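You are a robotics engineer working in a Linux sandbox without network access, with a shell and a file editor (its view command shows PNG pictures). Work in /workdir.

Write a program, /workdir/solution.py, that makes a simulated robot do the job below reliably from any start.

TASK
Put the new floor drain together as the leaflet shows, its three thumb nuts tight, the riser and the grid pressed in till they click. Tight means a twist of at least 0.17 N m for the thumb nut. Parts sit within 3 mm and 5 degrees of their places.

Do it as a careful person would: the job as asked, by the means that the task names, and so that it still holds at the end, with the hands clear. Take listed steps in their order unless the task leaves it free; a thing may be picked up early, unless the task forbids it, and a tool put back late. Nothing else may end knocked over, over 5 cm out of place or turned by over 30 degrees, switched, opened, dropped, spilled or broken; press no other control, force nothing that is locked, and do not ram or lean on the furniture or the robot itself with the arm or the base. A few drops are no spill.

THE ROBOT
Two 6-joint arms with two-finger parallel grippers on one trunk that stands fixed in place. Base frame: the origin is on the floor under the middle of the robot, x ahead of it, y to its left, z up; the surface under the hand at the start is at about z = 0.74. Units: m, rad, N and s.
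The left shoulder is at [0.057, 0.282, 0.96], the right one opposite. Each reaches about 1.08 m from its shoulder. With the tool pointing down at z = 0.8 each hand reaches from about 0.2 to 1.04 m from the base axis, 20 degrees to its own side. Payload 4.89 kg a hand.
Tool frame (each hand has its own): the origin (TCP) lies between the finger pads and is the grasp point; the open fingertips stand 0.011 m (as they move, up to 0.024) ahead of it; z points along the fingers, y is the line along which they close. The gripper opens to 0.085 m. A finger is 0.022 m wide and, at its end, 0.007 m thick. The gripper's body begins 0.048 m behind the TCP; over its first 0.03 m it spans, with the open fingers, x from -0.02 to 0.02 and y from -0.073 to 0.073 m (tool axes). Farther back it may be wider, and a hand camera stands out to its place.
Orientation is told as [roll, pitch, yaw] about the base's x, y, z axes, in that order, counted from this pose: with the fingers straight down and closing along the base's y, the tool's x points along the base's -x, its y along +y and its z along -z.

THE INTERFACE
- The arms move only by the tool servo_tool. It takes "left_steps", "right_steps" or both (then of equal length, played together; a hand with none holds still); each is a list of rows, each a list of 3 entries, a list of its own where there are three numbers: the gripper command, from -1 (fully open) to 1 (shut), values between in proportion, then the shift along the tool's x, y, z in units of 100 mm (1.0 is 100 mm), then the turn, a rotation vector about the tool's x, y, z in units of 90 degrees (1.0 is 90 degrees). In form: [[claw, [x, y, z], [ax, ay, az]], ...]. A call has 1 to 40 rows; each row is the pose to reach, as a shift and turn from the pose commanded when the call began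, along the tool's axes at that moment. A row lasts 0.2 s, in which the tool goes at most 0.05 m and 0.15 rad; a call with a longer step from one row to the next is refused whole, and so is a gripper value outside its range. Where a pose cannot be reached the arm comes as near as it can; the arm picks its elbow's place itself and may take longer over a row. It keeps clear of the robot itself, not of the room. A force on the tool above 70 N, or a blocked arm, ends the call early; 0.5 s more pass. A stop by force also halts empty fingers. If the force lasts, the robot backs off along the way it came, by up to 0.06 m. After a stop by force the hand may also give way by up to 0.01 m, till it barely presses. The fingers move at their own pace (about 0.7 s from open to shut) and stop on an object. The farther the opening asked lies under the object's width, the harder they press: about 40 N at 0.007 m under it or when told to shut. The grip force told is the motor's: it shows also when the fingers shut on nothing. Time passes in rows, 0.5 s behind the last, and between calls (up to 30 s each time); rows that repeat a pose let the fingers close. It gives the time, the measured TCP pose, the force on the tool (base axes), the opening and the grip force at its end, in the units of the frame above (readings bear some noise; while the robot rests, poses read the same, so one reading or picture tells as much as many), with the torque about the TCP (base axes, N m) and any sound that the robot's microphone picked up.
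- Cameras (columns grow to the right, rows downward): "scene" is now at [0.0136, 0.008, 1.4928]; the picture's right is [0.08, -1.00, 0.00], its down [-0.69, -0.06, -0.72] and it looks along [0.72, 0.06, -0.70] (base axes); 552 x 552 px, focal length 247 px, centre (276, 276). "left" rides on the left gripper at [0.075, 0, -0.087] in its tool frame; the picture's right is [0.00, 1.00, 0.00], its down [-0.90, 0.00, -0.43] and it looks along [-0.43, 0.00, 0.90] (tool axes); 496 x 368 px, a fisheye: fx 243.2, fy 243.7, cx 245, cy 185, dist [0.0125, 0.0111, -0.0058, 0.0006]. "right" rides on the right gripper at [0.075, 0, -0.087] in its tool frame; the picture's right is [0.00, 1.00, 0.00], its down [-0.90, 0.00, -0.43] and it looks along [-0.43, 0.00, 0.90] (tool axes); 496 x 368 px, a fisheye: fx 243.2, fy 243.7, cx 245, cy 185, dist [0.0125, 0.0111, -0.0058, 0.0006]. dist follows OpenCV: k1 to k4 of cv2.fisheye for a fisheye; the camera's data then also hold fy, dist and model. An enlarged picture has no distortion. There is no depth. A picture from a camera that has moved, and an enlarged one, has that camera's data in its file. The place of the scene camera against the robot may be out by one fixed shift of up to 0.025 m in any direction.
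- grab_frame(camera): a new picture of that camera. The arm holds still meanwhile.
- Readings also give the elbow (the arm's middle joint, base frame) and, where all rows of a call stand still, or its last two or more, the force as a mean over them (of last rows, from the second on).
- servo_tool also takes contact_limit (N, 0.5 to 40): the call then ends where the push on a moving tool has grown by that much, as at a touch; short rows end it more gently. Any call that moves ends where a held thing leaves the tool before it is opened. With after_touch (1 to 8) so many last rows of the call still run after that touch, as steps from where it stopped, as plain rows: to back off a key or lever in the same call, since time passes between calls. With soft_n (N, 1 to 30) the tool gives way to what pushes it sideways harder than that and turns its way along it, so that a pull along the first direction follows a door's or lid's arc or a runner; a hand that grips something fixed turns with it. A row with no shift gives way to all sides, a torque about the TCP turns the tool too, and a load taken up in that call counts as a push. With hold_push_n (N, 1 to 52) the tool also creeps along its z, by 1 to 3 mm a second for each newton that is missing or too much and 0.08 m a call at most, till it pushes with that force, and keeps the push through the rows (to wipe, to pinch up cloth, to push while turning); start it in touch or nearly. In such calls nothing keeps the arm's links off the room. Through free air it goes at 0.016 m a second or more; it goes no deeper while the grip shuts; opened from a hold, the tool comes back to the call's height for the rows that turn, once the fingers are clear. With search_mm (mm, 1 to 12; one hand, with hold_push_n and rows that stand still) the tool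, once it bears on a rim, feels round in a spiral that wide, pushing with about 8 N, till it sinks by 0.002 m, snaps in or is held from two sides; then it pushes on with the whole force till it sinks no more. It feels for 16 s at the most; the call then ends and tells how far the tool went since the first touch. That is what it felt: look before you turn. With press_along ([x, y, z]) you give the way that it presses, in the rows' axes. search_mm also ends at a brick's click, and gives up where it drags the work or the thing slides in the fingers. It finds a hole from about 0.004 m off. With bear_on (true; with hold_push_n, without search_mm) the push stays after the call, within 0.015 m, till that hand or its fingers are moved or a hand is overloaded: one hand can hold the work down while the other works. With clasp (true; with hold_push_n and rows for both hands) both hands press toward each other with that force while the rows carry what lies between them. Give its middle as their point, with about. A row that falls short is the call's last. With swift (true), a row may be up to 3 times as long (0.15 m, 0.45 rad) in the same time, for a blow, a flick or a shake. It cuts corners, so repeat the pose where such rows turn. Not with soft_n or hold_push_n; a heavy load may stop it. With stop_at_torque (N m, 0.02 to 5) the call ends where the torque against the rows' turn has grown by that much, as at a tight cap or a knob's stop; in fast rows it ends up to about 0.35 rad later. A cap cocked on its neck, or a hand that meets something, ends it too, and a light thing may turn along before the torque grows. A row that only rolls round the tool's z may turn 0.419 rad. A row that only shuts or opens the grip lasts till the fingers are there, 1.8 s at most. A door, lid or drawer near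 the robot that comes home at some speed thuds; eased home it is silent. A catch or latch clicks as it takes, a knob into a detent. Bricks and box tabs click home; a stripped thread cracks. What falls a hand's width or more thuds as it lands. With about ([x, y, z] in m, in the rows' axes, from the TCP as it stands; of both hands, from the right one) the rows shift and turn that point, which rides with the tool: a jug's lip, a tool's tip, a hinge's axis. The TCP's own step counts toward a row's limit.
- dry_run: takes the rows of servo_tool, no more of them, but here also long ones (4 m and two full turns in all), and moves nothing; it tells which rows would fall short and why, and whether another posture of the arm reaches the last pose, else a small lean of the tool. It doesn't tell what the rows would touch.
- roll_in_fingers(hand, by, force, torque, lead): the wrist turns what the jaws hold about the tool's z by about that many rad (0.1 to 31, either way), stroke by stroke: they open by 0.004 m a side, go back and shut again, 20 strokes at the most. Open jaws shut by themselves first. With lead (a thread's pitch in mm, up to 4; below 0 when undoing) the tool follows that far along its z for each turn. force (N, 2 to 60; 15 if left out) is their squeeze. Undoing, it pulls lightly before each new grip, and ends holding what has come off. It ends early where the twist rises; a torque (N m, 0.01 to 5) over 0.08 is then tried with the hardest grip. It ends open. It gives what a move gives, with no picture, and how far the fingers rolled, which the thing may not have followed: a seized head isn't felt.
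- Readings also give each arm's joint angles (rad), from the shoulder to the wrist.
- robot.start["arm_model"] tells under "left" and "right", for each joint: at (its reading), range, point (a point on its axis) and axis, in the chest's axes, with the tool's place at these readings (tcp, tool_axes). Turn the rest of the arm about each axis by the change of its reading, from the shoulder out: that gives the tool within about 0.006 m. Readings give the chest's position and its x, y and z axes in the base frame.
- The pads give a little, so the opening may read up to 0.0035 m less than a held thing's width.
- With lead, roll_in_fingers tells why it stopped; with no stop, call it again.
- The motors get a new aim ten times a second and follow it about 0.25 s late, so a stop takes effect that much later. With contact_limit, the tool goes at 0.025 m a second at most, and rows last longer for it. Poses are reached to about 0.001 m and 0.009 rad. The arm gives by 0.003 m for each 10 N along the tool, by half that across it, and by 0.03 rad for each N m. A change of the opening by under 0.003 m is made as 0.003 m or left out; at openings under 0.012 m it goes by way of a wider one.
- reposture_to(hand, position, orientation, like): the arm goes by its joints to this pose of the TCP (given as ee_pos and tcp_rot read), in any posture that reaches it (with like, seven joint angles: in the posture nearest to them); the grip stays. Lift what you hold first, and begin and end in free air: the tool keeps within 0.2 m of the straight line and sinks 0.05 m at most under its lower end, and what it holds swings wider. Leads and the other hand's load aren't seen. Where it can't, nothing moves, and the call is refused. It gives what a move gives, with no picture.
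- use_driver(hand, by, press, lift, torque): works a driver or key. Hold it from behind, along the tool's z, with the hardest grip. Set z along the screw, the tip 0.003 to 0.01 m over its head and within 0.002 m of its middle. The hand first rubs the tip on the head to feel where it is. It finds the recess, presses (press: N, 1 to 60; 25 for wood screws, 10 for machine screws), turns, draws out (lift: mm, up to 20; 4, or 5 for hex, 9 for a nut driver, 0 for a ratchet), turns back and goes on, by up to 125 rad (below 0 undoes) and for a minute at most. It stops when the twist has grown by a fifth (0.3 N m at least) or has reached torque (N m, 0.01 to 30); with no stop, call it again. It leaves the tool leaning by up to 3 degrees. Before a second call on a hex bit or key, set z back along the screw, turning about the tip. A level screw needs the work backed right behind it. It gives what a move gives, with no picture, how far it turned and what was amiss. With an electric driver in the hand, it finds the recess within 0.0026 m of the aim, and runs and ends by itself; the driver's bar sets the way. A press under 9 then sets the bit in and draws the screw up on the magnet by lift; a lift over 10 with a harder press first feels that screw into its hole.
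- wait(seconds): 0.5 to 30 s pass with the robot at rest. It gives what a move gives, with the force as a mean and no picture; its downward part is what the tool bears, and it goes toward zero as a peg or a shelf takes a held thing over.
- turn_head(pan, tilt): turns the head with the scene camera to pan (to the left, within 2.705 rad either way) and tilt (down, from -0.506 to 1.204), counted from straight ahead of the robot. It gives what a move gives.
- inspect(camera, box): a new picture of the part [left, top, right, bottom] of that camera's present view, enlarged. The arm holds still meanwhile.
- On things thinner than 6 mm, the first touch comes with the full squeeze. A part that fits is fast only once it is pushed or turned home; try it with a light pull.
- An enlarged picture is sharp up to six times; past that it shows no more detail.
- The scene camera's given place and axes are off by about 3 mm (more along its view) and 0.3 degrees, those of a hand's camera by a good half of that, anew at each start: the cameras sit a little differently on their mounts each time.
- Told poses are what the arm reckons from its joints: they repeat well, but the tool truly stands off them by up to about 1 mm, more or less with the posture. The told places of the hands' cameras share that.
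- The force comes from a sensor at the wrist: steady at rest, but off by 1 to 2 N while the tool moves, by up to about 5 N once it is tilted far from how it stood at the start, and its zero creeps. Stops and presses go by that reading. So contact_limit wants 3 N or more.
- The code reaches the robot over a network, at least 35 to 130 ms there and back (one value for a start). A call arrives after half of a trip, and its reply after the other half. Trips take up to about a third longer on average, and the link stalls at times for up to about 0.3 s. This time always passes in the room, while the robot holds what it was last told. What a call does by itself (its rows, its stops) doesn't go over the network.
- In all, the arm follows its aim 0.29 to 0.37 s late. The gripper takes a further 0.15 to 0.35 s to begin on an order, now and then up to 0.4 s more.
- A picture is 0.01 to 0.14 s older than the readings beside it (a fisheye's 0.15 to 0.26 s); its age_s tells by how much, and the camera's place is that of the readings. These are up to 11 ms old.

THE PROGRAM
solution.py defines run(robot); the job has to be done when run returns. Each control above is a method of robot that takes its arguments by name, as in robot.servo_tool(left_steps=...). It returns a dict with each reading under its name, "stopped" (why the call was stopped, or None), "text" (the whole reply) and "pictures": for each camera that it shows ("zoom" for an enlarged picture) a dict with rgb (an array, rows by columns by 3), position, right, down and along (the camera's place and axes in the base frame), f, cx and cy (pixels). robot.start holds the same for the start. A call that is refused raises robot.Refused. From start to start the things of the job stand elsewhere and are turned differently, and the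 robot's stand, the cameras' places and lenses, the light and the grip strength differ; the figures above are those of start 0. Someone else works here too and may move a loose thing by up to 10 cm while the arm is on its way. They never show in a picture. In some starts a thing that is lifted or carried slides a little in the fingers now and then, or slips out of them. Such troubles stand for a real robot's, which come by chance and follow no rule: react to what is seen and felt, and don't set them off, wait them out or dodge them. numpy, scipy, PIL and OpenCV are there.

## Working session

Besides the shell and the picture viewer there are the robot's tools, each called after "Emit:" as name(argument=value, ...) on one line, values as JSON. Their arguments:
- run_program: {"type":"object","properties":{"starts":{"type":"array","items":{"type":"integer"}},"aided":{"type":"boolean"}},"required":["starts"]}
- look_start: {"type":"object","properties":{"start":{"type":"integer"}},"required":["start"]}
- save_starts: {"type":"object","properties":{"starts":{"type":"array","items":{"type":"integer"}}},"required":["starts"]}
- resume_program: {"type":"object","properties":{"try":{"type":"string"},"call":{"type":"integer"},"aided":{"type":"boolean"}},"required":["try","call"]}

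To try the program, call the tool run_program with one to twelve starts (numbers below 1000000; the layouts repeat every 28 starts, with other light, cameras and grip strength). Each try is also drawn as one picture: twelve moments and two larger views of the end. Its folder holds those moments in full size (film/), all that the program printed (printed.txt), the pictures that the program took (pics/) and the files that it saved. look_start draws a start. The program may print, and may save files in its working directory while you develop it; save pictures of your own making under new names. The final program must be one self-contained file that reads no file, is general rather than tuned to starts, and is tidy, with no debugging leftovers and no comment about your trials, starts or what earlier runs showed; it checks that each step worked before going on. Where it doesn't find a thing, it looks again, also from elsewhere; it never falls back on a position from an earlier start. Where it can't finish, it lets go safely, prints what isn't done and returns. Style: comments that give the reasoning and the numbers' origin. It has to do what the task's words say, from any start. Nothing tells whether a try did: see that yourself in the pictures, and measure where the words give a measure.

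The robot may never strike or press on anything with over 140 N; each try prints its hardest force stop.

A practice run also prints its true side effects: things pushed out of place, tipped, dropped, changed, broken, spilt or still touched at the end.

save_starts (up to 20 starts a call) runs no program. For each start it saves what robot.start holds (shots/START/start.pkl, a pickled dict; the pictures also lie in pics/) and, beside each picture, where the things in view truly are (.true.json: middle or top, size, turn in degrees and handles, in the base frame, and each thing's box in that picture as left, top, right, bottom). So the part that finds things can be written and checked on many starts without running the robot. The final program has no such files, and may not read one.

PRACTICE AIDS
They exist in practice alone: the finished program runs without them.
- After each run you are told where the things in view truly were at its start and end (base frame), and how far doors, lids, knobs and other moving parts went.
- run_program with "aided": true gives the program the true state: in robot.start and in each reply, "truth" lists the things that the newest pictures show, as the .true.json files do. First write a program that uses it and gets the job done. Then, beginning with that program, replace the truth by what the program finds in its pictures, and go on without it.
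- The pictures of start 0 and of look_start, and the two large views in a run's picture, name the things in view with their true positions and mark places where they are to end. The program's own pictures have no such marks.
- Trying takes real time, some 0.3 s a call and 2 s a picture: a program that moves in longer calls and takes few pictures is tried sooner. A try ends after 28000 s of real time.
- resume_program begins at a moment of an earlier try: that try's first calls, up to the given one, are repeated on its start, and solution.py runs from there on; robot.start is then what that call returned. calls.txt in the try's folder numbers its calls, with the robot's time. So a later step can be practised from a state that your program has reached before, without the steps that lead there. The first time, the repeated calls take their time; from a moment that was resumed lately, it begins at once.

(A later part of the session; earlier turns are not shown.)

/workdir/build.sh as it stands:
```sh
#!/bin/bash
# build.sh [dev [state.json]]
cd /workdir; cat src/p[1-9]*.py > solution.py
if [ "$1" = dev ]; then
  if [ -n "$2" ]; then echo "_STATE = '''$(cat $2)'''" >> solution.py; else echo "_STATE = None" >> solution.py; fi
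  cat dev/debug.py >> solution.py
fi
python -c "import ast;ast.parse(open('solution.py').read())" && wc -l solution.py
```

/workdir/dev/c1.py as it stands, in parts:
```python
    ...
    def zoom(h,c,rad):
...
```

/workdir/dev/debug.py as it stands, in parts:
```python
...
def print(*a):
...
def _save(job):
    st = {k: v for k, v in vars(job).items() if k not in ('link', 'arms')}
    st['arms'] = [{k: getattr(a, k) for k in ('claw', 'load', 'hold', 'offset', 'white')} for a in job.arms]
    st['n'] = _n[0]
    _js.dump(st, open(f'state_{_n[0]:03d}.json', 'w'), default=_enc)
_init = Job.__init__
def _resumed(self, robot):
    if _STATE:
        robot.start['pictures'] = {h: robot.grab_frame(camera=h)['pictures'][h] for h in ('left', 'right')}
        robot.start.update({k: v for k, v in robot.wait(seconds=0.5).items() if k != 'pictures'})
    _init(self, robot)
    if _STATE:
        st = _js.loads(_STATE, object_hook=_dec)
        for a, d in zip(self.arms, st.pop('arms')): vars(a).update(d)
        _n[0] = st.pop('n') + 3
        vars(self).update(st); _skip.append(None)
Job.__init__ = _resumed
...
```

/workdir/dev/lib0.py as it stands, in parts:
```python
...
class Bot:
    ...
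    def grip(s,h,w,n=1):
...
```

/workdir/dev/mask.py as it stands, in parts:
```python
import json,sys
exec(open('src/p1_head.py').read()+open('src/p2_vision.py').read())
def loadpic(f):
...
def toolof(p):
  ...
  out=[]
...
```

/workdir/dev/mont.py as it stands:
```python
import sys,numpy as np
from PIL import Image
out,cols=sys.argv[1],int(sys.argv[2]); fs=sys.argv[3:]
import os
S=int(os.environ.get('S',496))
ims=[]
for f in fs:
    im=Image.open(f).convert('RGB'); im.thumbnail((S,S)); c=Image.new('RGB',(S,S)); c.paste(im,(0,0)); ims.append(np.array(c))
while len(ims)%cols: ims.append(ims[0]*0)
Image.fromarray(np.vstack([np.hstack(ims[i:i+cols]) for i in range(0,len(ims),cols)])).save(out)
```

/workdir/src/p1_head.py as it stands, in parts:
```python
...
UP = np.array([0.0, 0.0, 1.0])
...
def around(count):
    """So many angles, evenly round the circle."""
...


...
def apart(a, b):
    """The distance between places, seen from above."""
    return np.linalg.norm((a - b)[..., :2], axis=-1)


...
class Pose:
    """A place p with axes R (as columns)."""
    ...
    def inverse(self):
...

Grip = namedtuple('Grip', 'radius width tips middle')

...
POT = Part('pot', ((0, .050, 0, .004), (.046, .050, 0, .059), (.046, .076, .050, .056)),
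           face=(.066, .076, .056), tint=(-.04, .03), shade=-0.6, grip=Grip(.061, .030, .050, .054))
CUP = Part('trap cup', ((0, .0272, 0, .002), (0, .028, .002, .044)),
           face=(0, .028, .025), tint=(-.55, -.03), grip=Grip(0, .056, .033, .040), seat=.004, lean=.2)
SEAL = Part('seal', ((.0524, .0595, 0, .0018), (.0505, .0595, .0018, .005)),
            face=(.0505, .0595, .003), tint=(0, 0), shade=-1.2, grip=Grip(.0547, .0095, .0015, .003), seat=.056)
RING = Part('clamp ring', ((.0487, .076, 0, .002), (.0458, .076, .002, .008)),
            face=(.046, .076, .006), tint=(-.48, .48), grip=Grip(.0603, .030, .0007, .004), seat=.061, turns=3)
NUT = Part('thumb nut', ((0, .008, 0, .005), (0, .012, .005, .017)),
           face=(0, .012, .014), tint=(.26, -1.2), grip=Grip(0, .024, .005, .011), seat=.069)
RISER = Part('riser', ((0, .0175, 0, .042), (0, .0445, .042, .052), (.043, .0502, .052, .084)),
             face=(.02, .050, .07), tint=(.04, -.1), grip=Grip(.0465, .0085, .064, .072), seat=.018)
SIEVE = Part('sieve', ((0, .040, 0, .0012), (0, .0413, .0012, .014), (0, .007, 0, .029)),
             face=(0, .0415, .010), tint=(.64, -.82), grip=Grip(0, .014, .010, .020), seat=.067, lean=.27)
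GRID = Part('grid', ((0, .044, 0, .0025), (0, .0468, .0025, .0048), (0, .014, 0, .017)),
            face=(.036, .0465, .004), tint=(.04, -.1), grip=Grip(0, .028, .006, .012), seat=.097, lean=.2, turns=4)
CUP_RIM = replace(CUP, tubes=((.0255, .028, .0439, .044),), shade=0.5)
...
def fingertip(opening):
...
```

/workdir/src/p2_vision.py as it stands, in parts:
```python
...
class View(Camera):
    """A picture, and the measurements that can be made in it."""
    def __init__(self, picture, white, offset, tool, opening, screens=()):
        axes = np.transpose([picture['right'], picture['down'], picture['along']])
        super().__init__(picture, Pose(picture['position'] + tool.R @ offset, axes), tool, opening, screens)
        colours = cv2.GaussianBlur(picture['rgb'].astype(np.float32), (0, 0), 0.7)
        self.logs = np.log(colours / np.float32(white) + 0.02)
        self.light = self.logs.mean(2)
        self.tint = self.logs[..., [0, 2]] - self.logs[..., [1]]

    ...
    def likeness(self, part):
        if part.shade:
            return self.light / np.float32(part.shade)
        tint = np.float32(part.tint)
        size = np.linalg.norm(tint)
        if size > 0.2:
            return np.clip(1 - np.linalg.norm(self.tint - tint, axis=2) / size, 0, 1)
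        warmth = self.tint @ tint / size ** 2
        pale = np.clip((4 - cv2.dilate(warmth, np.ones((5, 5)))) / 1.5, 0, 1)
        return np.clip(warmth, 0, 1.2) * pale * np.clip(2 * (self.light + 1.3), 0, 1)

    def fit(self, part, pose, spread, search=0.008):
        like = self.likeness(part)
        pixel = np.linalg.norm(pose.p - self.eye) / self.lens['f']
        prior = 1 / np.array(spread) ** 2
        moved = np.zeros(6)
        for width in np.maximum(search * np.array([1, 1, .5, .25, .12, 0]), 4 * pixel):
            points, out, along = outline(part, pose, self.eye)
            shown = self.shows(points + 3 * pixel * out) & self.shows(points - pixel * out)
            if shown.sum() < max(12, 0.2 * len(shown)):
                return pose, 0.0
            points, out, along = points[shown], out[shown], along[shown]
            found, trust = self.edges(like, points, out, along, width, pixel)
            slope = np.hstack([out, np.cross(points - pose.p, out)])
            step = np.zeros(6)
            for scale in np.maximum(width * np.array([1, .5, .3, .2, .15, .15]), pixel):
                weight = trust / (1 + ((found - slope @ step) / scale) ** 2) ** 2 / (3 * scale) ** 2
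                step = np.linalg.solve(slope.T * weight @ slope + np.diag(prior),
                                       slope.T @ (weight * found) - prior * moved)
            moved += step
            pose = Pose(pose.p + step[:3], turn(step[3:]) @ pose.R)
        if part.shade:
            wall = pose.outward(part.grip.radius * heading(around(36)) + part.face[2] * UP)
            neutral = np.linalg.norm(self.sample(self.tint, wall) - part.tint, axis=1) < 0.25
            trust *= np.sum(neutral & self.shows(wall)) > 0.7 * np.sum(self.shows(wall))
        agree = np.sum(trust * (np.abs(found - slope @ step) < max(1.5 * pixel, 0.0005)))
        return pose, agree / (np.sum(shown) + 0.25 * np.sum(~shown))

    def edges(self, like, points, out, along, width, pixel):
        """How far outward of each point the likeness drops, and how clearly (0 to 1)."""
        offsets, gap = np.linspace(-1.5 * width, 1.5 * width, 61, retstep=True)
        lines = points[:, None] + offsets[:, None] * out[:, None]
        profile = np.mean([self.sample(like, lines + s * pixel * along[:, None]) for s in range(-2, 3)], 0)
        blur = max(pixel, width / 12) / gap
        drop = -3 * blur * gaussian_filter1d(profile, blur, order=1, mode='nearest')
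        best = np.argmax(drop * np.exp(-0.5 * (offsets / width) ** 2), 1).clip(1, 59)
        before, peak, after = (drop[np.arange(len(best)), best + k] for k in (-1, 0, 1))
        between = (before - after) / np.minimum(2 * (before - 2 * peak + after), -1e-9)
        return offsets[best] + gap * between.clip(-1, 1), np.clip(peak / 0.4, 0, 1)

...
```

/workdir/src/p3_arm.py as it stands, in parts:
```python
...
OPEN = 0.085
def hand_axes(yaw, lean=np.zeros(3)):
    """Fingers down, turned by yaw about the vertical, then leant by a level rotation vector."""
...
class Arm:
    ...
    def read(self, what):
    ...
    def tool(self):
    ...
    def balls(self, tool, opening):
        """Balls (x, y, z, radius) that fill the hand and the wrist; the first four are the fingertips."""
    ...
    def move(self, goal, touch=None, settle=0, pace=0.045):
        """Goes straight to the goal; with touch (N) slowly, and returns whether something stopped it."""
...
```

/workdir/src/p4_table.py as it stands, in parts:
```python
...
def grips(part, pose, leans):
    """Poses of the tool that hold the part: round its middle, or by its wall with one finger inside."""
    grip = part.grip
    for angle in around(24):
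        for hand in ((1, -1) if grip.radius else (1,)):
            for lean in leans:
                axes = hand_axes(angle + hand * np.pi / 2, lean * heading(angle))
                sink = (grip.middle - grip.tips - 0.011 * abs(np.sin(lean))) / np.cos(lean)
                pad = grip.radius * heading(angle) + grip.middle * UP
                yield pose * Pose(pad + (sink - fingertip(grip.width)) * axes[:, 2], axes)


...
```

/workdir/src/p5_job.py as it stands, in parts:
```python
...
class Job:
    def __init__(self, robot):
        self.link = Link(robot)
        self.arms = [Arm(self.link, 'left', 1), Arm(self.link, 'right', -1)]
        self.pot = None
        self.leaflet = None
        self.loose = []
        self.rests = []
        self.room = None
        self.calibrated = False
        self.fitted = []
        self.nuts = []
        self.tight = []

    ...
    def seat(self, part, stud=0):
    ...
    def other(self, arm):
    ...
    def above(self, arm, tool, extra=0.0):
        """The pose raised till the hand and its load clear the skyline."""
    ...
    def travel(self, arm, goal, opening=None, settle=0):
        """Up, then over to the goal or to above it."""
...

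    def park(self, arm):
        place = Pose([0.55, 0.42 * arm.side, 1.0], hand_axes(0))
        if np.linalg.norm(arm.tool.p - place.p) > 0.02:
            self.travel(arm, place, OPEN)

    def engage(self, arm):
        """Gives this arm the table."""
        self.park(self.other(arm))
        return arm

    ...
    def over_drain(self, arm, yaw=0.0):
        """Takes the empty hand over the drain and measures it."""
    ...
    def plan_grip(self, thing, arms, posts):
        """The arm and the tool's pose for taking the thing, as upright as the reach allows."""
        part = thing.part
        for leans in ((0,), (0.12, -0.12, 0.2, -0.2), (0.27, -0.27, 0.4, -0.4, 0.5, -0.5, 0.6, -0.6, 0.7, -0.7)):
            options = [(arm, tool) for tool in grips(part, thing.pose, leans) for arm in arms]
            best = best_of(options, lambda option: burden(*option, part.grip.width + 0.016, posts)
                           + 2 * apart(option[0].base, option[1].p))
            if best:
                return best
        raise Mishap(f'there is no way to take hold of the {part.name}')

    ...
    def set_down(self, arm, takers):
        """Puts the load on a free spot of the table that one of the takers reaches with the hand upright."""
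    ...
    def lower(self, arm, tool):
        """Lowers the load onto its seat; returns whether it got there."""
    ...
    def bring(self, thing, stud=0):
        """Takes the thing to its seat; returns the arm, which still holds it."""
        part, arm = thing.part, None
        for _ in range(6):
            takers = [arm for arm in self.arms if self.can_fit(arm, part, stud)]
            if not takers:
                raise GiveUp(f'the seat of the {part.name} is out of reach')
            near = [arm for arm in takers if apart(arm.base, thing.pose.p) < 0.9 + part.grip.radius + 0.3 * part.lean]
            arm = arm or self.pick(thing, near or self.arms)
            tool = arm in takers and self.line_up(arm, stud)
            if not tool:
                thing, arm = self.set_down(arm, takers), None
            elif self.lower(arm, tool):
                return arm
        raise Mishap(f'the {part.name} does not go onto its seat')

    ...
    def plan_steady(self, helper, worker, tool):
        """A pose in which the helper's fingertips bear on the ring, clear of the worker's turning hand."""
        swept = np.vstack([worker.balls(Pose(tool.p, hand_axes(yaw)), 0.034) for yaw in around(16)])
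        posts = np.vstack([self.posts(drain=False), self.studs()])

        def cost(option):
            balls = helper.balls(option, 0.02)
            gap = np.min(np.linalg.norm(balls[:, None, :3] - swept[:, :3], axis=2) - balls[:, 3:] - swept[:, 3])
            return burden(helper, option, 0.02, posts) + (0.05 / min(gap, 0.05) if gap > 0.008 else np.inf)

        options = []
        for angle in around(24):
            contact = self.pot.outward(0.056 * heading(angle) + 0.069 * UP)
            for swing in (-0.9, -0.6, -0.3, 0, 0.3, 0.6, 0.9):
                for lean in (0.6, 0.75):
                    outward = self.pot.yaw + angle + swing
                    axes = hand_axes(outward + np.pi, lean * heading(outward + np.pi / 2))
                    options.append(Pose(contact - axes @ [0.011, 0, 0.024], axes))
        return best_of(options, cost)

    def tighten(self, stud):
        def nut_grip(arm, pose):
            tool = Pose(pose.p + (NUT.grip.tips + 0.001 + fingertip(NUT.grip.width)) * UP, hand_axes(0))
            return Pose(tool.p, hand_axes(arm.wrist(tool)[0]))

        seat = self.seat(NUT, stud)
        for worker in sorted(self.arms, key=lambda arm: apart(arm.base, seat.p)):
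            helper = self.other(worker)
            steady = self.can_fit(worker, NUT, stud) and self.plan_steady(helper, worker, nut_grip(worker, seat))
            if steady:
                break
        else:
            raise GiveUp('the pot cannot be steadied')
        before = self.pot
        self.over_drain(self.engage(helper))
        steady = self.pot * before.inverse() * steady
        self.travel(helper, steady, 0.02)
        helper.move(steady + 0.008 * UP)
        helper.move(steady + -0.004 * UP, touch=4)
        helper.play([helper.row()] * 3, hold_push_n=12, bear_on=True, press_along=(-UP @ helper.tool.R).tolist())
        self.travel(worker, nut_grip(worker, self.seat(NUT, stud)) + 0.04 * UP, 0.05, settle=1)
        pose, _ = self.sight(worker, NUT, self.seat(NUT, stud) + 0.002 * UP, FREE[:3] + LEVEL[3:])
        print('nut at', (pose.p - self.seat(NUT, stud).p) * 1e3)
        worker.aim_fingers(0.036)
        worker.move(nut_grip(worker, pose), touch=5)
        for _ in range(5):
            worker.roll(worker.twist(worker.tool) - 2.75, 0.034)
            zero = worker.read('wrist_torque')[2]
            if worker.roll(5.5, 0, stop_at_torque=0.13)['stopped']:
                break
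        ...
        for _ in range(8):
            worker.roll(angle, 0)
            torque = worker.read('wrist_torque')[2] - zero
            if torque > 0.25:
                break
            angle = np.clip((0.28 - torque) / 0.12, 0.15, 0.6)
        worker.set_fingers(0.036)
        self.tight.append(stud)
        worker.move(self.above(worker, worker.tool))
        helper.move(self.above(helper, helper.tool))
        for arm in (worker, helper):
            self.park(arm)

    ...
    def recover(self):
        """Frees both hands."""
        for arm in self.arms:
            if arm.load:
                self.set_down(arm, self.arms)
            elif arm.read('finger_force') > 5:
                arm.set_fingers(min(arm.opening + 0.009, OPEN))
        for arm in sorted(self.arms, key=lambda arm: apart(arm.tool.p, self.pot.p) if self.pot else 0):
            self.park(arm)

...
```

View /tmp/m.jpg

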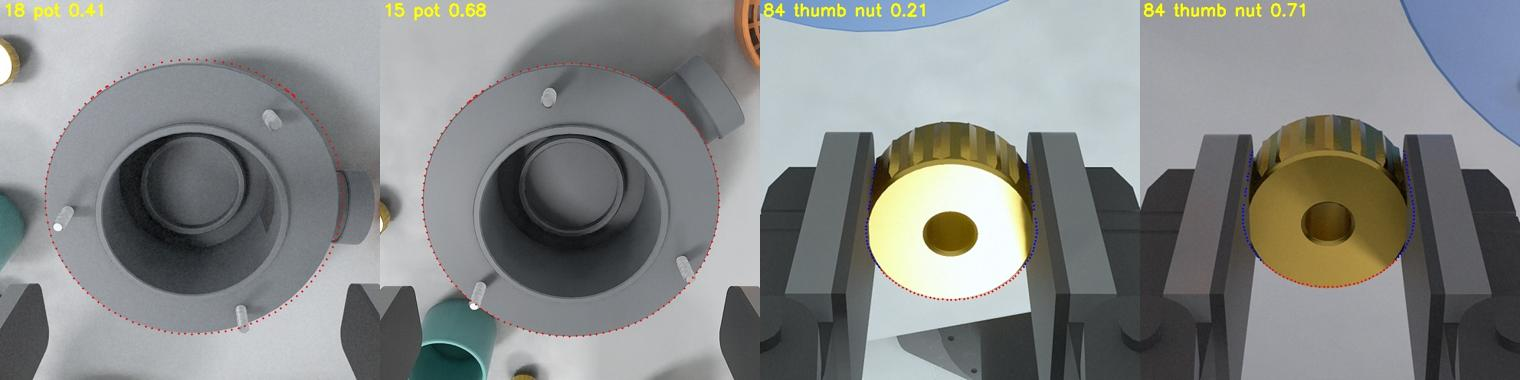

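```bash
cd /workdir; cat > dev/p1.py <<'EOF'
exec(open('dev/mask.py').read().split("if __name__")[0])
import glob,re
rng=np.random.default_rng(0)
FREEZ=(.01,.01,.01,1e-4,1e-4,1e-4)
for run,c in (('020_start4',(.758,-.06)),('020_start3',(.806,-.05)),('020_start0',(.769,.086)),('020_start1',(.852,.062))):
    fs=sorted(glob.glob(f'runs/{run}/pics/*zoom.png'))[:7]
    Ws={h:np.median(loadpic(sorted(glob.glob(f'runs/{run}/pics/00[1-9]_{h}.png'))[0])['rgb'][60:200,120:380],(0,1)) for h in('left','right')}
    row=[]
    for i,f in enumerate(fs):
        p=loadpic(f)
        ax=np.transpose([p['right'],p['down'],p['along']]); T=toolof(p); v=View(p,Ws['left' if i<3 else 'right'],np.zeros(3),T,.085)
        if apart(T.p,np.array([*c,0]))>.04: continue
        R=[v.fit(POT,Pose(np.array([*c,.74])+rng.uniform(-.004,.004,3)),FREEZ,.006) for _ in range(6)]
        P=np.array([r[0].p for r in R]); row.append(f"{np.ptp(P,axis=0).max()*1e3:.1f}/{min(r[1] for r in R):.2f}")
    print(run,row)
EOF
python dev/p1.py
```

```text
020_start4 ['0.0/0.87', '0.0/0.90', '0.0/0.68', '0.0/0.65', '0.0/0.65', '0.0/0.87', '0.0/0.90']
020_start3 ['0.0/0.72', '0.0/0.84', '0.0/0.59', '0.0/0.58', '0.0/0.89', '0.0/0.72']
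020_start0 ['0.0/0.82', '0.0/0.91', '0.0/0.83', '0.0/0.77', '0.0/0.90', '0.0/0.77']
020_start1 ['0.0/0.79', '0.0/0.90', '0.0/0.73', '0.0/0.91', '0.0/0.85', '0.0/0.90']
```

```bash
cd /workdir; cp src/p2_vision.py /tmp/p2_old.py; python - <<'EOF'
def sub(f, a, b):
    s = open(f).read(); assert a in s, (f, a); open(f, 'w').write(s.replace(a, b))
V='src/p2_vision.py'
sub(V, "self.edges(like, points, out, along, width, pixel)", "self.edges(like, points, out, along, width, pixel, bool(part.shade) and pixel < 0.0007)")
sub(V, "def edges(self, like, points, out, along, width, pixel):", "def edges(self, like, points, out, along, width, pixel, shaded):")
sub(V, """        best = np.argmax(drop""", """        if shaded:
            sharp = drop - gaussian_filter1d(drop, 4 * blur, mode='nearest')
            drop = 2.5 * np.maximum(sharp, -0.6 * sharp)
        best = np.argmax(drop""")
EOF
python dev/p1.py
cat >> dev/p1.py <<'EOF'
print('wrong size')
f=sorted(glob.glob('runs/020_start4/pics/*zoom.png'))[3]; p=loadpic(f); v=View(p,np.ones(3)*150,np.zeros(3),toolof(p),.085)
v=View(p,np.median(loadpic(sorted(glob.glob('runs/020_start4/pics/00[1-9]_right.png'))[0])['rgb'][60:200,120:380],(0,1)),np.zeros(3),toolof(p),.085)
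for sp in (FREEZ,(.01,.01,.002,1e-4,1e-4,1e-4),(.01,.01,.0001,1e-4,1e-4,1e-4)):
    Q,q=v.fit(POT,Pose([.758,-.06,.74]),sp,.006); print(Q.p,q)
for d in ([.03,0,0],[0,.02,0],[-.02,-.02,0],[0.01,0,0]):
    Q,q=v.fit(POT,Pose(np.array([.758,-.06,.74])+d),FREEZ,.006); print(d,Q.p,q)
EOF
python dev/p1.py | tail -8
```

```text
020_start4 ['0.0/0.98', '0.0/0.95', '0.0/0.92', '0.0/0.93', '0.0/0.94', '0.0/0.98', '0.0/0.96']
020_start3 ['0.0/0.89', '0.0/0.91', '0.0/0.93', '0.0/0.95', '0.0/0.94', '0.0/0.96']
020_start0 ['0.0/0.93', '0.0/0.95', '0.0/0.92', '0.0/0.86', '0.0/0.97', '0.0/0.96']
020_start1 ['0.0/0.95', '0.0/0.96', '0.0/0.90', '0.0/0.95', '0.0/0.96', '0.0/0.96']
wrong size
[ 0.75714038 -0.05888245  0.73605898] 0.9320357699661779
[ 0.75717718 -0.05875509  0.73633035] 0.9205510749266786
[ 0.75857971 -0.05743731  0.73999652] 0.4294211121811294
[0.03, 0, 0] [ 0.78924017 -0.06144012  0.73966552] 0.11056688243778347
[0, 0.02, 0] [ 0.76090345 -0.04339844  0.74158579] 0.1468707692252112
[-0.02, -0.02, 0] [ 0.73883054 -0.08355962  0.73877827] 0.18864298633370763
[0.01, 0, 0] [ 0.75715091 -0.05887544  0.73606676] 0.9319779048742265
```

```bash
cd /workdir; python - <<'EOF'
def sub(f, a, b):
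    s = open(f).read(); assert a in s, (f, a); open(f, 'w').write(s.replace(a, b))
H='src/p1_head.py'; V='src/p2_vision.py'; A='src/p3_arm.py'; T='src/p4_table.py'; J='src/p5_job.py'
sub(H, "np.linalg.norm((a - b)[..., :2], axis=-1)", "np.linalg.norm(a[..., :2] - b[..., :2], axis=-1)")
sub(H, "'radius width tips middle'", "'radius width middle sink floor'")
sub(H, "Grip(.061, .030, .050, .054)", "Grip(.061, .030, .054, .004, .050)")
sub(H, "Grip(0, .056, .033, .040), seat=.004, lean=.2)", "Grip(0, .056, .040, .007, .002), seat=.004)")
sub(H, "Grip(.0547, .0095, .0015, .003)", "Grip(.0547, .0095, .003, .0015, .0007)")
sub(H, "Grip(.0603, .030, .0007, .004)", "Grip(.0603, .030, .004, .0033, .0007)")
sub(H, "Grip(0, .024, .005, .011)", "Grip(0, .024, .011, .006, .001)")
sub(H, "Grip(.0465, .0085, .064, .072)", "Grip(.0465, .0085, .072, .008, .058)")
sub(H, "Grip(0, .014, .010, .020)", "Grip(0, .014, .020, .010, .010)")
sub(H, "Grip(0, .028, .006, .012)", "Grip(0, .028, .012, .006, .006)")
sub(T, "sink = (grip.middle - grip.tips - 0.011 * abs(np.sin(lean))) / np.cos(lean)",
       "sink = min(grip.sink, (grip.middle - grip.floor - 0.011 * abs(np.sin(lean))) / np.cos(lean))")
sub(J, "(NUT.grip.tips + 0.001 + fingertip(NUT.grip.width))", "(0.006 + fingertip(NUT.grip.width))")
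sub(J, """        for leans in ((0,), (0.12, -0.12, 0.2, -0.2), (0.27, -0.27, 0.4, -0.4, 0.5, -0.5, 0.6, -0.6, 0.7, -0.7)):
            options = [(arm, tool) for tool in grips(part, thing.pose, leans) for arm in arms]
""", """        for lean in (0, 0.12, 0.2, 0.27, 0.4, 0.5, 0.6, 0.7, 0.8, 0.9, 1.0):
            options = [(arm, tool) for tool in grips(part, thing.pose, {lean, -lean}) for arm in arms]
""")
sub(V, "        self.light = self.logs.mean(2)\n", "        self.glare = np.clip((colours[..., :2].min(2) - 240) / 12, 0, 1)\n        self.light = self.logs.mean(2)\n")
sub(V, """            return np.clip(1 - np.linalg.norm(self.tint - tint, axis=2) / size, 0, 1)
""", """            like = np.clip(1 - np.linalg.norm(self.tint - tint, axis=2) / size, 0, 1)
            return np.maximum(like, self.glare) if part is NUT and self.glare.mean() < 0.25 else like
""")
sub(J, """            if not tool:
                thing, arm = self.set_down(arm, takers), None
            elif self.lower(arm, tool):
                return arm
""", """            if tool and self.lower(arm, tool):
                return arm
            if not tool or part is NUT:
                thing, arm = self.set_down(arm, takers), None
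""")
sub(J, """        swept = np.vstack([worker.balls(Pose(tool.p, hand_axes(yaw)), 0.034) for yaw in around(16)])
""", """        home, hover = self.home(worker), tool + 0.04 * UP
        swept = np.vstack([worker.balls(Pose(tool.p, hand_axes(yaw)), 0.034) for yaw in around(16)]
                          + [worker.balls(Pose(home.p + share * (hover.p - home.p), hover.R), OPEN)
                             for share in np.linspace(0, 1, 12)])
""")
sub(J, """    def park(self, arm):
        place = Pose([0.55, 0.42 * arm.side, 1.0], hand_axes(0))
        if np.linalg.norm(arm.tool.p - place.p) > 0.02:
            self.travel(arm, place, OPEN)
""", """    def home(self, arm):
        return Pose([0.55, 0.42 * arm.side, 1.0], hand_axes(0))

    def park(self, arm):
        if np.linalg.norm(arm.tool.p - self.home(arm).p) > 0.02:
            self.travel(arm, self.home(arm), OPEN)
""")
sub(J, '''        """Gives this arm the table."""
''', '''        """Gives this arm the table."""
        self.leader = arm
''')
sub(J, "        self.calibrated = False\n", "        self.calibrated = False\n        self.leader = self.arms[0]\n")
sub(J, "for arm in sorted(self.arms, key=lambda arm: apart(arm.tool.p, self.pot.p) if self.pot else 0):", "for arm in (self.leader, self.other(self.leader)):")
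sub(J, "for worker in sorted(self.arms, key=lambda arm: apart(arm.base, seat.p)):", "for worker in sorted(self.arms, key=lambda arm: arm.side * (self.pot.p[1] - seat.p[1])):")
sub(J, """        before = self.pot
        self.over_drain(self.engage(helper))
        steady = self.pot * before.inverse() * steady
""", """        before = self.pot
        self.park(helper)
        self.over_drain(self.engage(helper))
        if apart(self.seat(NUT, stud).p, seat.p) > 0.01:
            return
        steady = self.pot * before.inverse() * steady
""")
sub(J, "        self.park(helper)\n        self.over_drain(self.engage(helper))", "        self.over_drain(self.engage(helper))")
sub(J, "        self.travel(worker, nut_grip(worker, self.seat(NUT, stud)) + 0.04 * UP, 0.05, settle=1)\n",
       "        self.leader = worker\n        self.travel(worker, nut_grip(worker, self.seat(NUT, stud)) + 0.04 * UP, 0.05, settle=1)\n")
sub(J, """        worker.move(self.above(worker, worker.tool))
        helper.move(self.above(helper, helper.tool))
        for arm in (worker, helper):
""", """        worker.move(self.above(worker, worker.tool))
        worker.move(nut_grip(worker, seat) + 0.04 * UP)
        for arm in (worker, helper):
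""")
D='dev/debug.py'
sub(D, "if k not in ('link', 'arms')}", "if k not in ('link', 'arms', 'leader')}")
sub(D, "    st['n'] = _n[0]\n", "    st['n'] = _n[0]; st['leader'] = job.arms.index(job.leader)\n")
sub(D, "vars(self).update(st);", "st['leader'] = self.arms[st.get('leader', 0)]; vars(self).update(st);")
EOF
./build.sh dev
```

```text
1231 solution.py
```

Emit:
run_program(starts=[0,3,4,1], aided=true)

```text
start 0: the program ran to its end; ended at 220 s after 101 calls; force stops 0; side effects: none; picture: runs/021_start0/film.png
truly, at the start (base frame, m): drain pot middle [0.772, 0.075, 0.777], turned -168.0 degrees; trap cup middle [0.828, 0.248, 0.762], turned 159.0 degrees; flange seal middle [0.84, -0.139, 0.754], turned -82.0 degrees; clamp ring middle [0.698, 0.415, 0.756], turned -105.0 degrees; hair sieve middle [0.935, 0.151, 0.754], turned 8.0 degrees; thumb nut middle [0.957, 0.347, 0.748], turned 156.0 degrees; thumb nut middle [0.742, 0.253, 0.748], turned 103.0 degrees; thumb nut middle [0.603, 0.079, 0.748], turned 147.0 degrees; drain riser middle [0.684, -0.116, 0.782], turned 87.0 degrees; drain grid middle [0.696, -0.251, 0.748], turned 94.0 degrees; seal rest middle [0.84, -0.139, 0.746], turned -82.0 degrees; ring rest middle [0.698, 0.415, 0.746], turned -105.0 degrees
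truly, at the end (base frame, m): drain pot middle [0.772, 0.075, 0.777], turned -167.0 degrees; trap cup middle [0.768, 0.086, 0.766], turned -159.0 degrees; flange seal middle [0.772, 0.088, 0.8], turned -51.0 degrees; clamp ring middle [0.698, 0.415, 0.756], turned -105.0 degrees; hair sieve middle [0.935, 0.151, 0.754], turned 8.0 degrees; thumb nut middle [0.957, 0.347, 0.748], turned 156.0 degrees; thumb nut middle [0.742, 0.253, 0.748], turned 103.0 degrees; thumb nut middle [0.603, 0.079, 0.748], turned 147.0 degrees; drain riser middle [0.684, -0.116, 0.782], turned 87.0 degrees; drain grid middle [0.696, -0.251, 0.748], turned 94.0 degrees; seal rest middle [0.84, -0.139, 0.746], turned -82.0 degrees
99.9 Looking afresh: the seal slipped out of the fingers.
113.8 Looking afresh: no loose seal is to be seen.
139.9 Looking afresh: no loose seal is to be seen.
166.7 Looking afresh: no loose seal is to be seen.
193.2 Looking afresh: no loose seal is to be seen.
219.5 Looking afresh: no loose seal is to be seen.

start 3: the program ran to its end; ended at 640 s after 317 calls; force stops 0; side effects: none; picture: runs/021_start3/film.png
truly, at the start (base frame, m): drain pot middle [0.817, -0.049, 0.777], turned -84.0 degrees; trap cup middle [0.665, -0.041, 0.762], turned -137.0 degrees; flange seal middle [0.848, -0.21, 0.754], turned -90.0 degrees; clamp ring middle [0.736, 0.313, 0.756], turned -73.0 degrees; hair sieve middle [0.863, 0.103, 0.754], turned -1.0 degrees; thumb nut middle [0.638, 0.092, 0.748], turned 70.0 degrees; thumb nut middle [0.875, 0.222, 0.748], turned -177.0 degrees; thumb nut middle [0.689, -0.158, 0.748], turned 54.0 degrees; drain riser middle [0.692, -0.262, 0.782], turned -30.0 degrees; drain grid middle [0.857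, -0.46, 0.748], turned 173.0 degrees; ring rest middle [0.736, 0.313, 0.746], turned -73.0 degrees; seal rest middle [0.848, -0.21, 0.746], turned -90.0 degrees
truly, at the end (base frame, m): drain pot middle [0.802, -0.049, 0.777], turned -143.0 degrees; trap cup middle [0.795, -0.04, 0.766], turned 160.0 degrees; clamp ring middle [0.795, -0.04, 0.805], turned -142.0 degrees; hair sieve middle [0.795, -0.04, 0.82], turned -13.0 degrees; thumb nut middle [0.858, -0.032, 0.817], turned -106.0 degrees; thumb nut middle [0.77, -0.099, 0.817], turned -125.0 degrees; thumb nut middle [0.756, 0.011, 0.817], turned 3.0 degrees; drain riser middle [0.795, -0.04, 0.8], turned -1.0 degrees; drain grid middle [0.795, -0.04, 0.846], turned -142.0 degrees; ring rest middle [0.736, 0.313, 0.746], turned -73.0 degrees; seal rest middle [0.848, -0.21, 0.746], turned -90.0 degrees
589.5 Looking afresh: the grid slipped out of the fingers.

start 4: the program ran to its end; ended at 287 s after 139 calls; force stops 0; side effects: none; picture: runs/021_start4/film.png
truly, at the start (base frame, m): drain pot middle [0.769, -0.06, 0.777], turned -90.0 degrees; trap cup middle [0.62, -0.099, 0.762], turned -9.0 degrees; flange seal middle [0.858, -0.304, 0.754], turned -63.0 degrees; clamp ring middle [0.838, 0.232, 0.756], turned -90.0 degrees; hair sieve middle [0.922, -0.061, 0.754], turned -101.0 degrees; thumb nut middle [0.685, 0.072, 0.748], turned 156.0 degrees; thumb nut middle [0.625, -0.167, 0.748], turned 101.0 degrees; thumb nut middle [0.646, 0.005, 0.748], turned -21.0 degrees; drain riser middle [0.679, -0.272, 0.782], turned -127.0 degrees; drain grid middle [0.672, -0.461, 0.748], turned 147.0 degrees; seal rest middle [0.858, -0.304, 0.746], turned -63.0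 degrees
truly, at the end (base frame, m): drain pot middle [0.769, -0.06, 0.777], turned -90.0 degrees; trap cup middle [0.757, -0.06, 0.766], turned -46.0 degrees; flange seal middle [0.758, -0.06, 0.798], turned -62.0 degrees; clamp ring middle [0.789, -0.024, 0.802], turned -91.0 degrees; hair sieve middle [0.922, -0.061, 0.754], turned -101.0 degrees; thumb nut middle [0.685, 0.072, 0.748], turned 156.0 degrees; thumb nut middle [0.625, -0.167, 0.748], turned 101.0 degrees; thumb nut middle [0.646, 0.005, 0.748], turned -21.0 degrees; drain riser middle [0.679, -0.272, 0.782], turned -127.0 degrees; drain grid middle [0.672, -0.461, 0.748], turned 147.0 degrees; ring rest middle [0.838, 0.232, 0.746], turned -90.0 degrees; seal rest middle [0.858, -0.304, 0.746], turned -63.0 degrees; drain leaflet middle [1.159, -0.182, 0.873], turned -89.0 degrees
115.0 Looking afresh: the clamp ring slipped out of the fingers.
157.3 Looking afresh: the clamp ring slipped out of the fingers.
190.8 Looking afresh: the clamp ring is not where it was.
223.2 Looking afresh: the clamp ring is not where it was.
255.0 Looking afresh: the clamp ring is not where it was.
286.9 Looking afresh: the clamp ring is not where it was.

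start 1: the program ran to its end; ended at 517 s after 295 calls; force stops 0; side effects: none; picture: runs/021_start1/film.png
truly, at the start (base frame, m): drain pot middle [0.863, 0.062, 0.777], turned -90.0 degrees; trap cup middle [1.04, 0.004, 0.762], turned -44.0 degrees; flange seal middle [0.928, -0.163, 0.754], turned -97.0 degrees; clamp ring middle [0.902, 0.372, 0.756], turned -64.0 degrees; hair sieve middle [1.078, 0.265, 0.754], turned -14.0 degrees; thumb nut middle [0.942, 0.175, 0.748], turned -96.0 degrees; thumb nut middle [0.808, 0.199, 0.748], turned 2.0 degrees; thumb nut middle [0.722, 0.132, 0.748], turned -173.0 degrees; drain riser middle [0.759, -0.166, 0.782], turned 114.0 degrees; drain grid middle [0.86, -0.368, 0.748], turned 120.0 degrees; ring rest middle [0.902, 0.372, 0.746], turned -64.0 degrees
truly, at the end (base frame, m): drain pot middle [0.832, 0.049, 0.777], turned -91.0 degrees; trap cup middle [0.821, 0.049, 0.766], turned 0.0 degrees; clamp ring middle [0.821, 0.049, 0.805], turned -90.0 degrees; hair sieve middle [1.078, 0.265, 0.754], turned -14.0 degrees; thumb nut middle [0.942, 0.175, 0.748], turned -96.0 degrees; thumb nut middle [0.808, 0.199, 0.748], turned 2.0 degrees; thumb nut middle [0.743, 0.139, 0.752], turned 151.0 degrees; drain riser middle [0.759, -0.166, 0.782], turned 114.0 degrees; drain grid middle [0.86, -0.368, 0.748], turned 120.0 degrees; ring rest middle [0.901, 0.372, 0.746], turned -64.0 degrees; seal rest middle [0.928, -0.164, 0.746], turned -97.0 degrees
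71.2 Looking afresh: there is no way to take hold of the trap cup.
287.6 Looking afresh: the thumb nut slipped out of the fingers.
443.0 Looking afresh: the fingers missed the thumb nut.
468.7 Looking afresh: the thumb nut is not where it was.
492.8 Looking afresh: the thumb nut is not where it was.
516.2 Looking afresh: the thumb nut is not where it was.
```

```bash
cd /workdir; for s in 0 3 4 1; do for n in $(grep -n "slipped" runs/021_start$s/log.txt | cut -d: -f1); do echo "--- start $s"; W=330 ./lg 021_start$s $((n-9)) $((n-1)) | grep -v "^##\|pins" | tail -5; done; done
```

```text
--- start 0
47 t=95.2 r move<travel<line_up p=[0.8395,-0.1936,0.8706] r=[0,0,01] F=[0.9,-0.6,-0.7] Mz=-0.02 w=0.0088 g=39.7   
48 t=98.3 r move<travel<line_up p=[0.8408,0.0313,0.8713] r=[0,0,0.4] F=[0.7,-0.6,-0.6] Mz=-0.01 w=0.0088 g=39.8   
   fit seal q=0.79 p=[0.8192,0.0816,0.8444] moved(tool)=[0.3 0.1 1.2] tilt=0.5 err [ 0.2  0.6 -0.1] tilt 0 yaw -59.0
   fit pot q=0.82 p=[0.7686,0.086,0.7405] moved(tool)=[-0.5  0.4 -0.5] tilt=0.0 err [-0.9  0.3  2. ] tilt 0 yaw -167.0
51 t=99.9 r move<travel<lower p=[0.7903,0.0352,0.8712] r=[0,0,0.4] F=[0.8,-0.1,-0.7] Mz=-0.02 w=0.0 g=32.4  STOP the held thing left the tool; the commanded pose is now the measured one 
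--- start 3
   fit grid q=1.00 p=[0.8581,-0.4592,0.7396] moved(tool)=[ 0.8 -0.1  0.4] tilt=0.0 err [1.1 0.8 0.1] tilt 0 yaw 173.0
283 t=583.7 r move<grasp<pick p=[0.8586,-0.459,0.8044] r=[0,0,-0.26] F=[0.7,-0.5,-0.2] Mz=0.01 w=0.0447 g=0.1   
284 t=585.9 r move<grasp<pick p=[0.8587,-0.4588,0.7703] r=[0,0,-0.27] F=[0.5,0.3,0.1] Mz=0.01 w=0.0445 g=0.0 {'cl': 5}  
285 t=587.9 r set_fingers<grasp<pick p=[0.8587,-0.4588,0.77] r=[0.0,01,-0.27] F=[0.5,0.0,0.5] Mz=0.03 w=0.0276 g=37.5   
286 t=589.5 r move<travel<line_up p=[0.8587,-0.4599,0.8946] r=[0.0,01,-0.27] F=[0.6,0.1,-0.3] Mz=0.0 w=0.0 g=28.0  STOP the held thing left the tool; the commanded pose is now the measured one 
--- start 4
60 t=107.5 l move<grasp<pick p=[0.8378,0.2925,0.8126] r=[0.01,0,0] F=[-0.6,0.1,-0.1] Mz=0.01 w=0.0464 g=0.1   
61 t=109.7 l move<grasp<pick p=[0.8384,0.2935,0.7769] r=[0,0,01] F=[-0.5,0.4,0.1] Mz=-0.01 w=0.0464 g=0.0 {'cl': 5}  
62 t=111.3 l set_fingers<grasp<pick p=[0.8389,0.2936,0.7771] r=[0,0,01] F=[-0.4,0.6,0.1] Mz=-0.02 w=0.0312 g=39.3   
63 t=113.1 l move<travel<line_up p=[0.8385,0.2937,0.8695] r=[0,0,01] F=[0.3,0.3,-1.4] Mz=-0.04 w=0.0312 g=39.9   
64 t=115.0 l move<travel<line_up p=[0.8035,0.0595,0.9062] r=[0,0,01] F=[-0.4,0.6,0.2] Mz=-0.02 w=0.0 g=32.0  STOP the held thing left the tool; the commanded pose is now the measured one 
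--- start 4
82 t=154.6 l move<travel<line_up p=[0.7163,0.0437,0.8693] r=[0,0,0.78] F=[-0.2,0.5,-1.2] Mz=-0.02 w=0.0304 g=39.4   
   fit clamp ring q=0.75 p=[0.7583,0.001,0.841] moved(tool)=[-0.5  0.3  3.5] tilt=0.9 err [-0.7 -0.1 -0. ] tilt 1 yaw -93.0
   fit pot q=0.85 p=[0.7579,06,0.74] moved(tool)=[ 0.3 -0.1 -0. ] tilt=0.0 err [-0.1  0.   1.5] tilt 0 yaw -90.0
85 t=156.2 l move<travel<lower p=[0.7165,0.044,0.8747] r=[0,0,0.78] F=[-0.5,-0.2,-1.6] Mz=-0.01 w=0.0304 g=39.2   
86 t=157.3 l move<travel<lower p=[0.713,0197,0.8725] r=[-0.01,0,0.83] F=[-0.1,0.1,0.4] Mz=-0.02 w=0.0 g=32.2  STOP the held thing left the tool; the commanded pose is now the measured one 
--- start 1
   fit thumb nut q=0.88 p=[0.7598,0603,0.7399] moved(tool)=[-0.3 -0.2  0.1] tilt=0.0 err [-0.2  0.7  0.4] tilt 0 yaw 105.0
162 t=282.6 l move<grasp<pick p=[0.7596,06,0.8043] r=[0,0,-1.57] F=[-0.1,0.2,0.2] Mz=0.05 w=0.0402 g=0.1   
163 t=284.7 l move<grasp<pick p=[0.7596,0605,0.7687] r=[0,0,-1.58] F=[0.4,-0.5,0.5] Mz=0.03 w=0.0402 g=0.0 {'cl': 5}  
164 t=286.0 l set_fingers<grasp<pick p=[0.7595,0606,0.7687] r=[0,0,-1.58] F=[0.1,-0.7,-0.2] Mz=0.02 w=0.023 g=36.9   
165 t=287.6 l move<travel<line_up p=[0.7597,0605,0.8741] r=[0,0,-1.58] F=[0.3,-1.0,-0.6] Mz=0.03 w=0.0 g=28.0  STOP the held thing left the tool; the commanded pose is now the measured one 
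```

```bash
cd /workdir; S=400 python dev/mont.py /tmp/m.jpg 4 $(ls runs/021_start0/pics/*right.png | tail -1) $(ls runs/021_start4/fit* | tail -1) $(ls runs/021_start1/fit* | tail -1) $(ls runs/021_start1/pics/*left.png | tail -1); grep -n ">> \|Look\|gap\|pull" runs/021_start1/log.txt | cut -d' ' -f2- | tr '\n' ';' | cut -c1-1900; grep "fit clamp" runs/021_start4/log.txt | sed -n '2,4p;$p' | cut -c1-170
```

```text
0 >> 0 survey;6.6 >> 8 calibrate;71.2 >> 34 fit_part trap cup;71.2 >> 34 pick trap cup;71.2 Looking afresh: there is no way to take hold of the trap cup.;71.2 >> 34 recover;74.5 >> 35 survey;82.3 >> 43 fit_part trap cup;82.3 >> 43 pick trap cup;108.6 >> 49 set_down left;117.1 >> 54 pick trap cup;136.7 gap 0.1;141.1 >> 72 fit_part seal;141.1 >> 72 pick seal;161.6 gap 1.4;165.8 >> 90 fit_part clamp ring;165.8 >> 90 pick clamp ring;185.9 gap 11.6;193.1 gap 0.3;196.6 >> 115 start_nut;196.6 >> 115 pick thumb nut;209.9 >> 123 set_down left;221.4 >> 128 pick thumb nut;238.7 >> 138 set_down left;249.9 >> 143 pick thumb nut;266.6 >> 153 set_down left;277.8 >> 158 pick thumb nut;287.6 Looking afresh: the thumb nut slipped out of the fingers.;287.6 >> 165 recover;292.1 >> 167 survey;299.8 >> 175 start_nut;299.8 >> 175 pick thumb nut;325.1 >> 184 set_down right;335.6 >> 189 pick thumb nut;355.8 >> 199 set_down left;364.5 >> 203 pick thumb nut;379.4 >> 212 set_down left;387.9 >> 216 pick thumb nut;402.6 >> 225 set_down left;411.2 >> 229 pick thumb nut;426.0 >> 238 set_down left;434.5 >> 242 pick thumb nut;443.0 Looking afresh: the fingers missed the thumb nut.;443.0 >> 248 recover;448.1 >> 251 survey;456.1 >> 259 start_nut;456.1 >> 259 pick thumb nut;468.7 Looking afresh: the thumb nut is not where it was.;468.7 >> 265 recover;471.6 >> 266 survey;480.2 >> 274 start_nut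;480.2 >> 274 pick thumb nut;492.8 Looking afresh: the thumb nut is not where it was.;492.8 >> 280 recover;495.8 >> 281 survey;503.5 >> 289 start_nut;503.5 >> 289 pick thumb nut;516.2 Looking afresh: the thumb nut is not where it was.;
   fit clamp ring q=0.91 p=[0.815, 0.0849, 0.7401] moved(tool)=[ 0.5 -4.1 11.8] tilt=0.0 err [ 0.  -0.1  0.1] tilt 0 yaw -90.0
   fit clamp ring q=0.75 p=[0.7583, 0.001, 0.841] moved(tool)=[-0.5  0.3  3.5] tilt=0.9 err [-0.7 -0.1 -0. ] tilt 1 yaw -93.0
   fit clamp ring q=0.02 p=[0.8019, -0.0139, 0.7526] moved(tool)=[ 0.2 -0.6 -0.8] tilt=0.0 
   fit clamp ring q=0.03 p=[0.8026, -0.0136, 0.7505] moved(tool)=[-0.1 -0.7  1.7] tilt=0.0 
```

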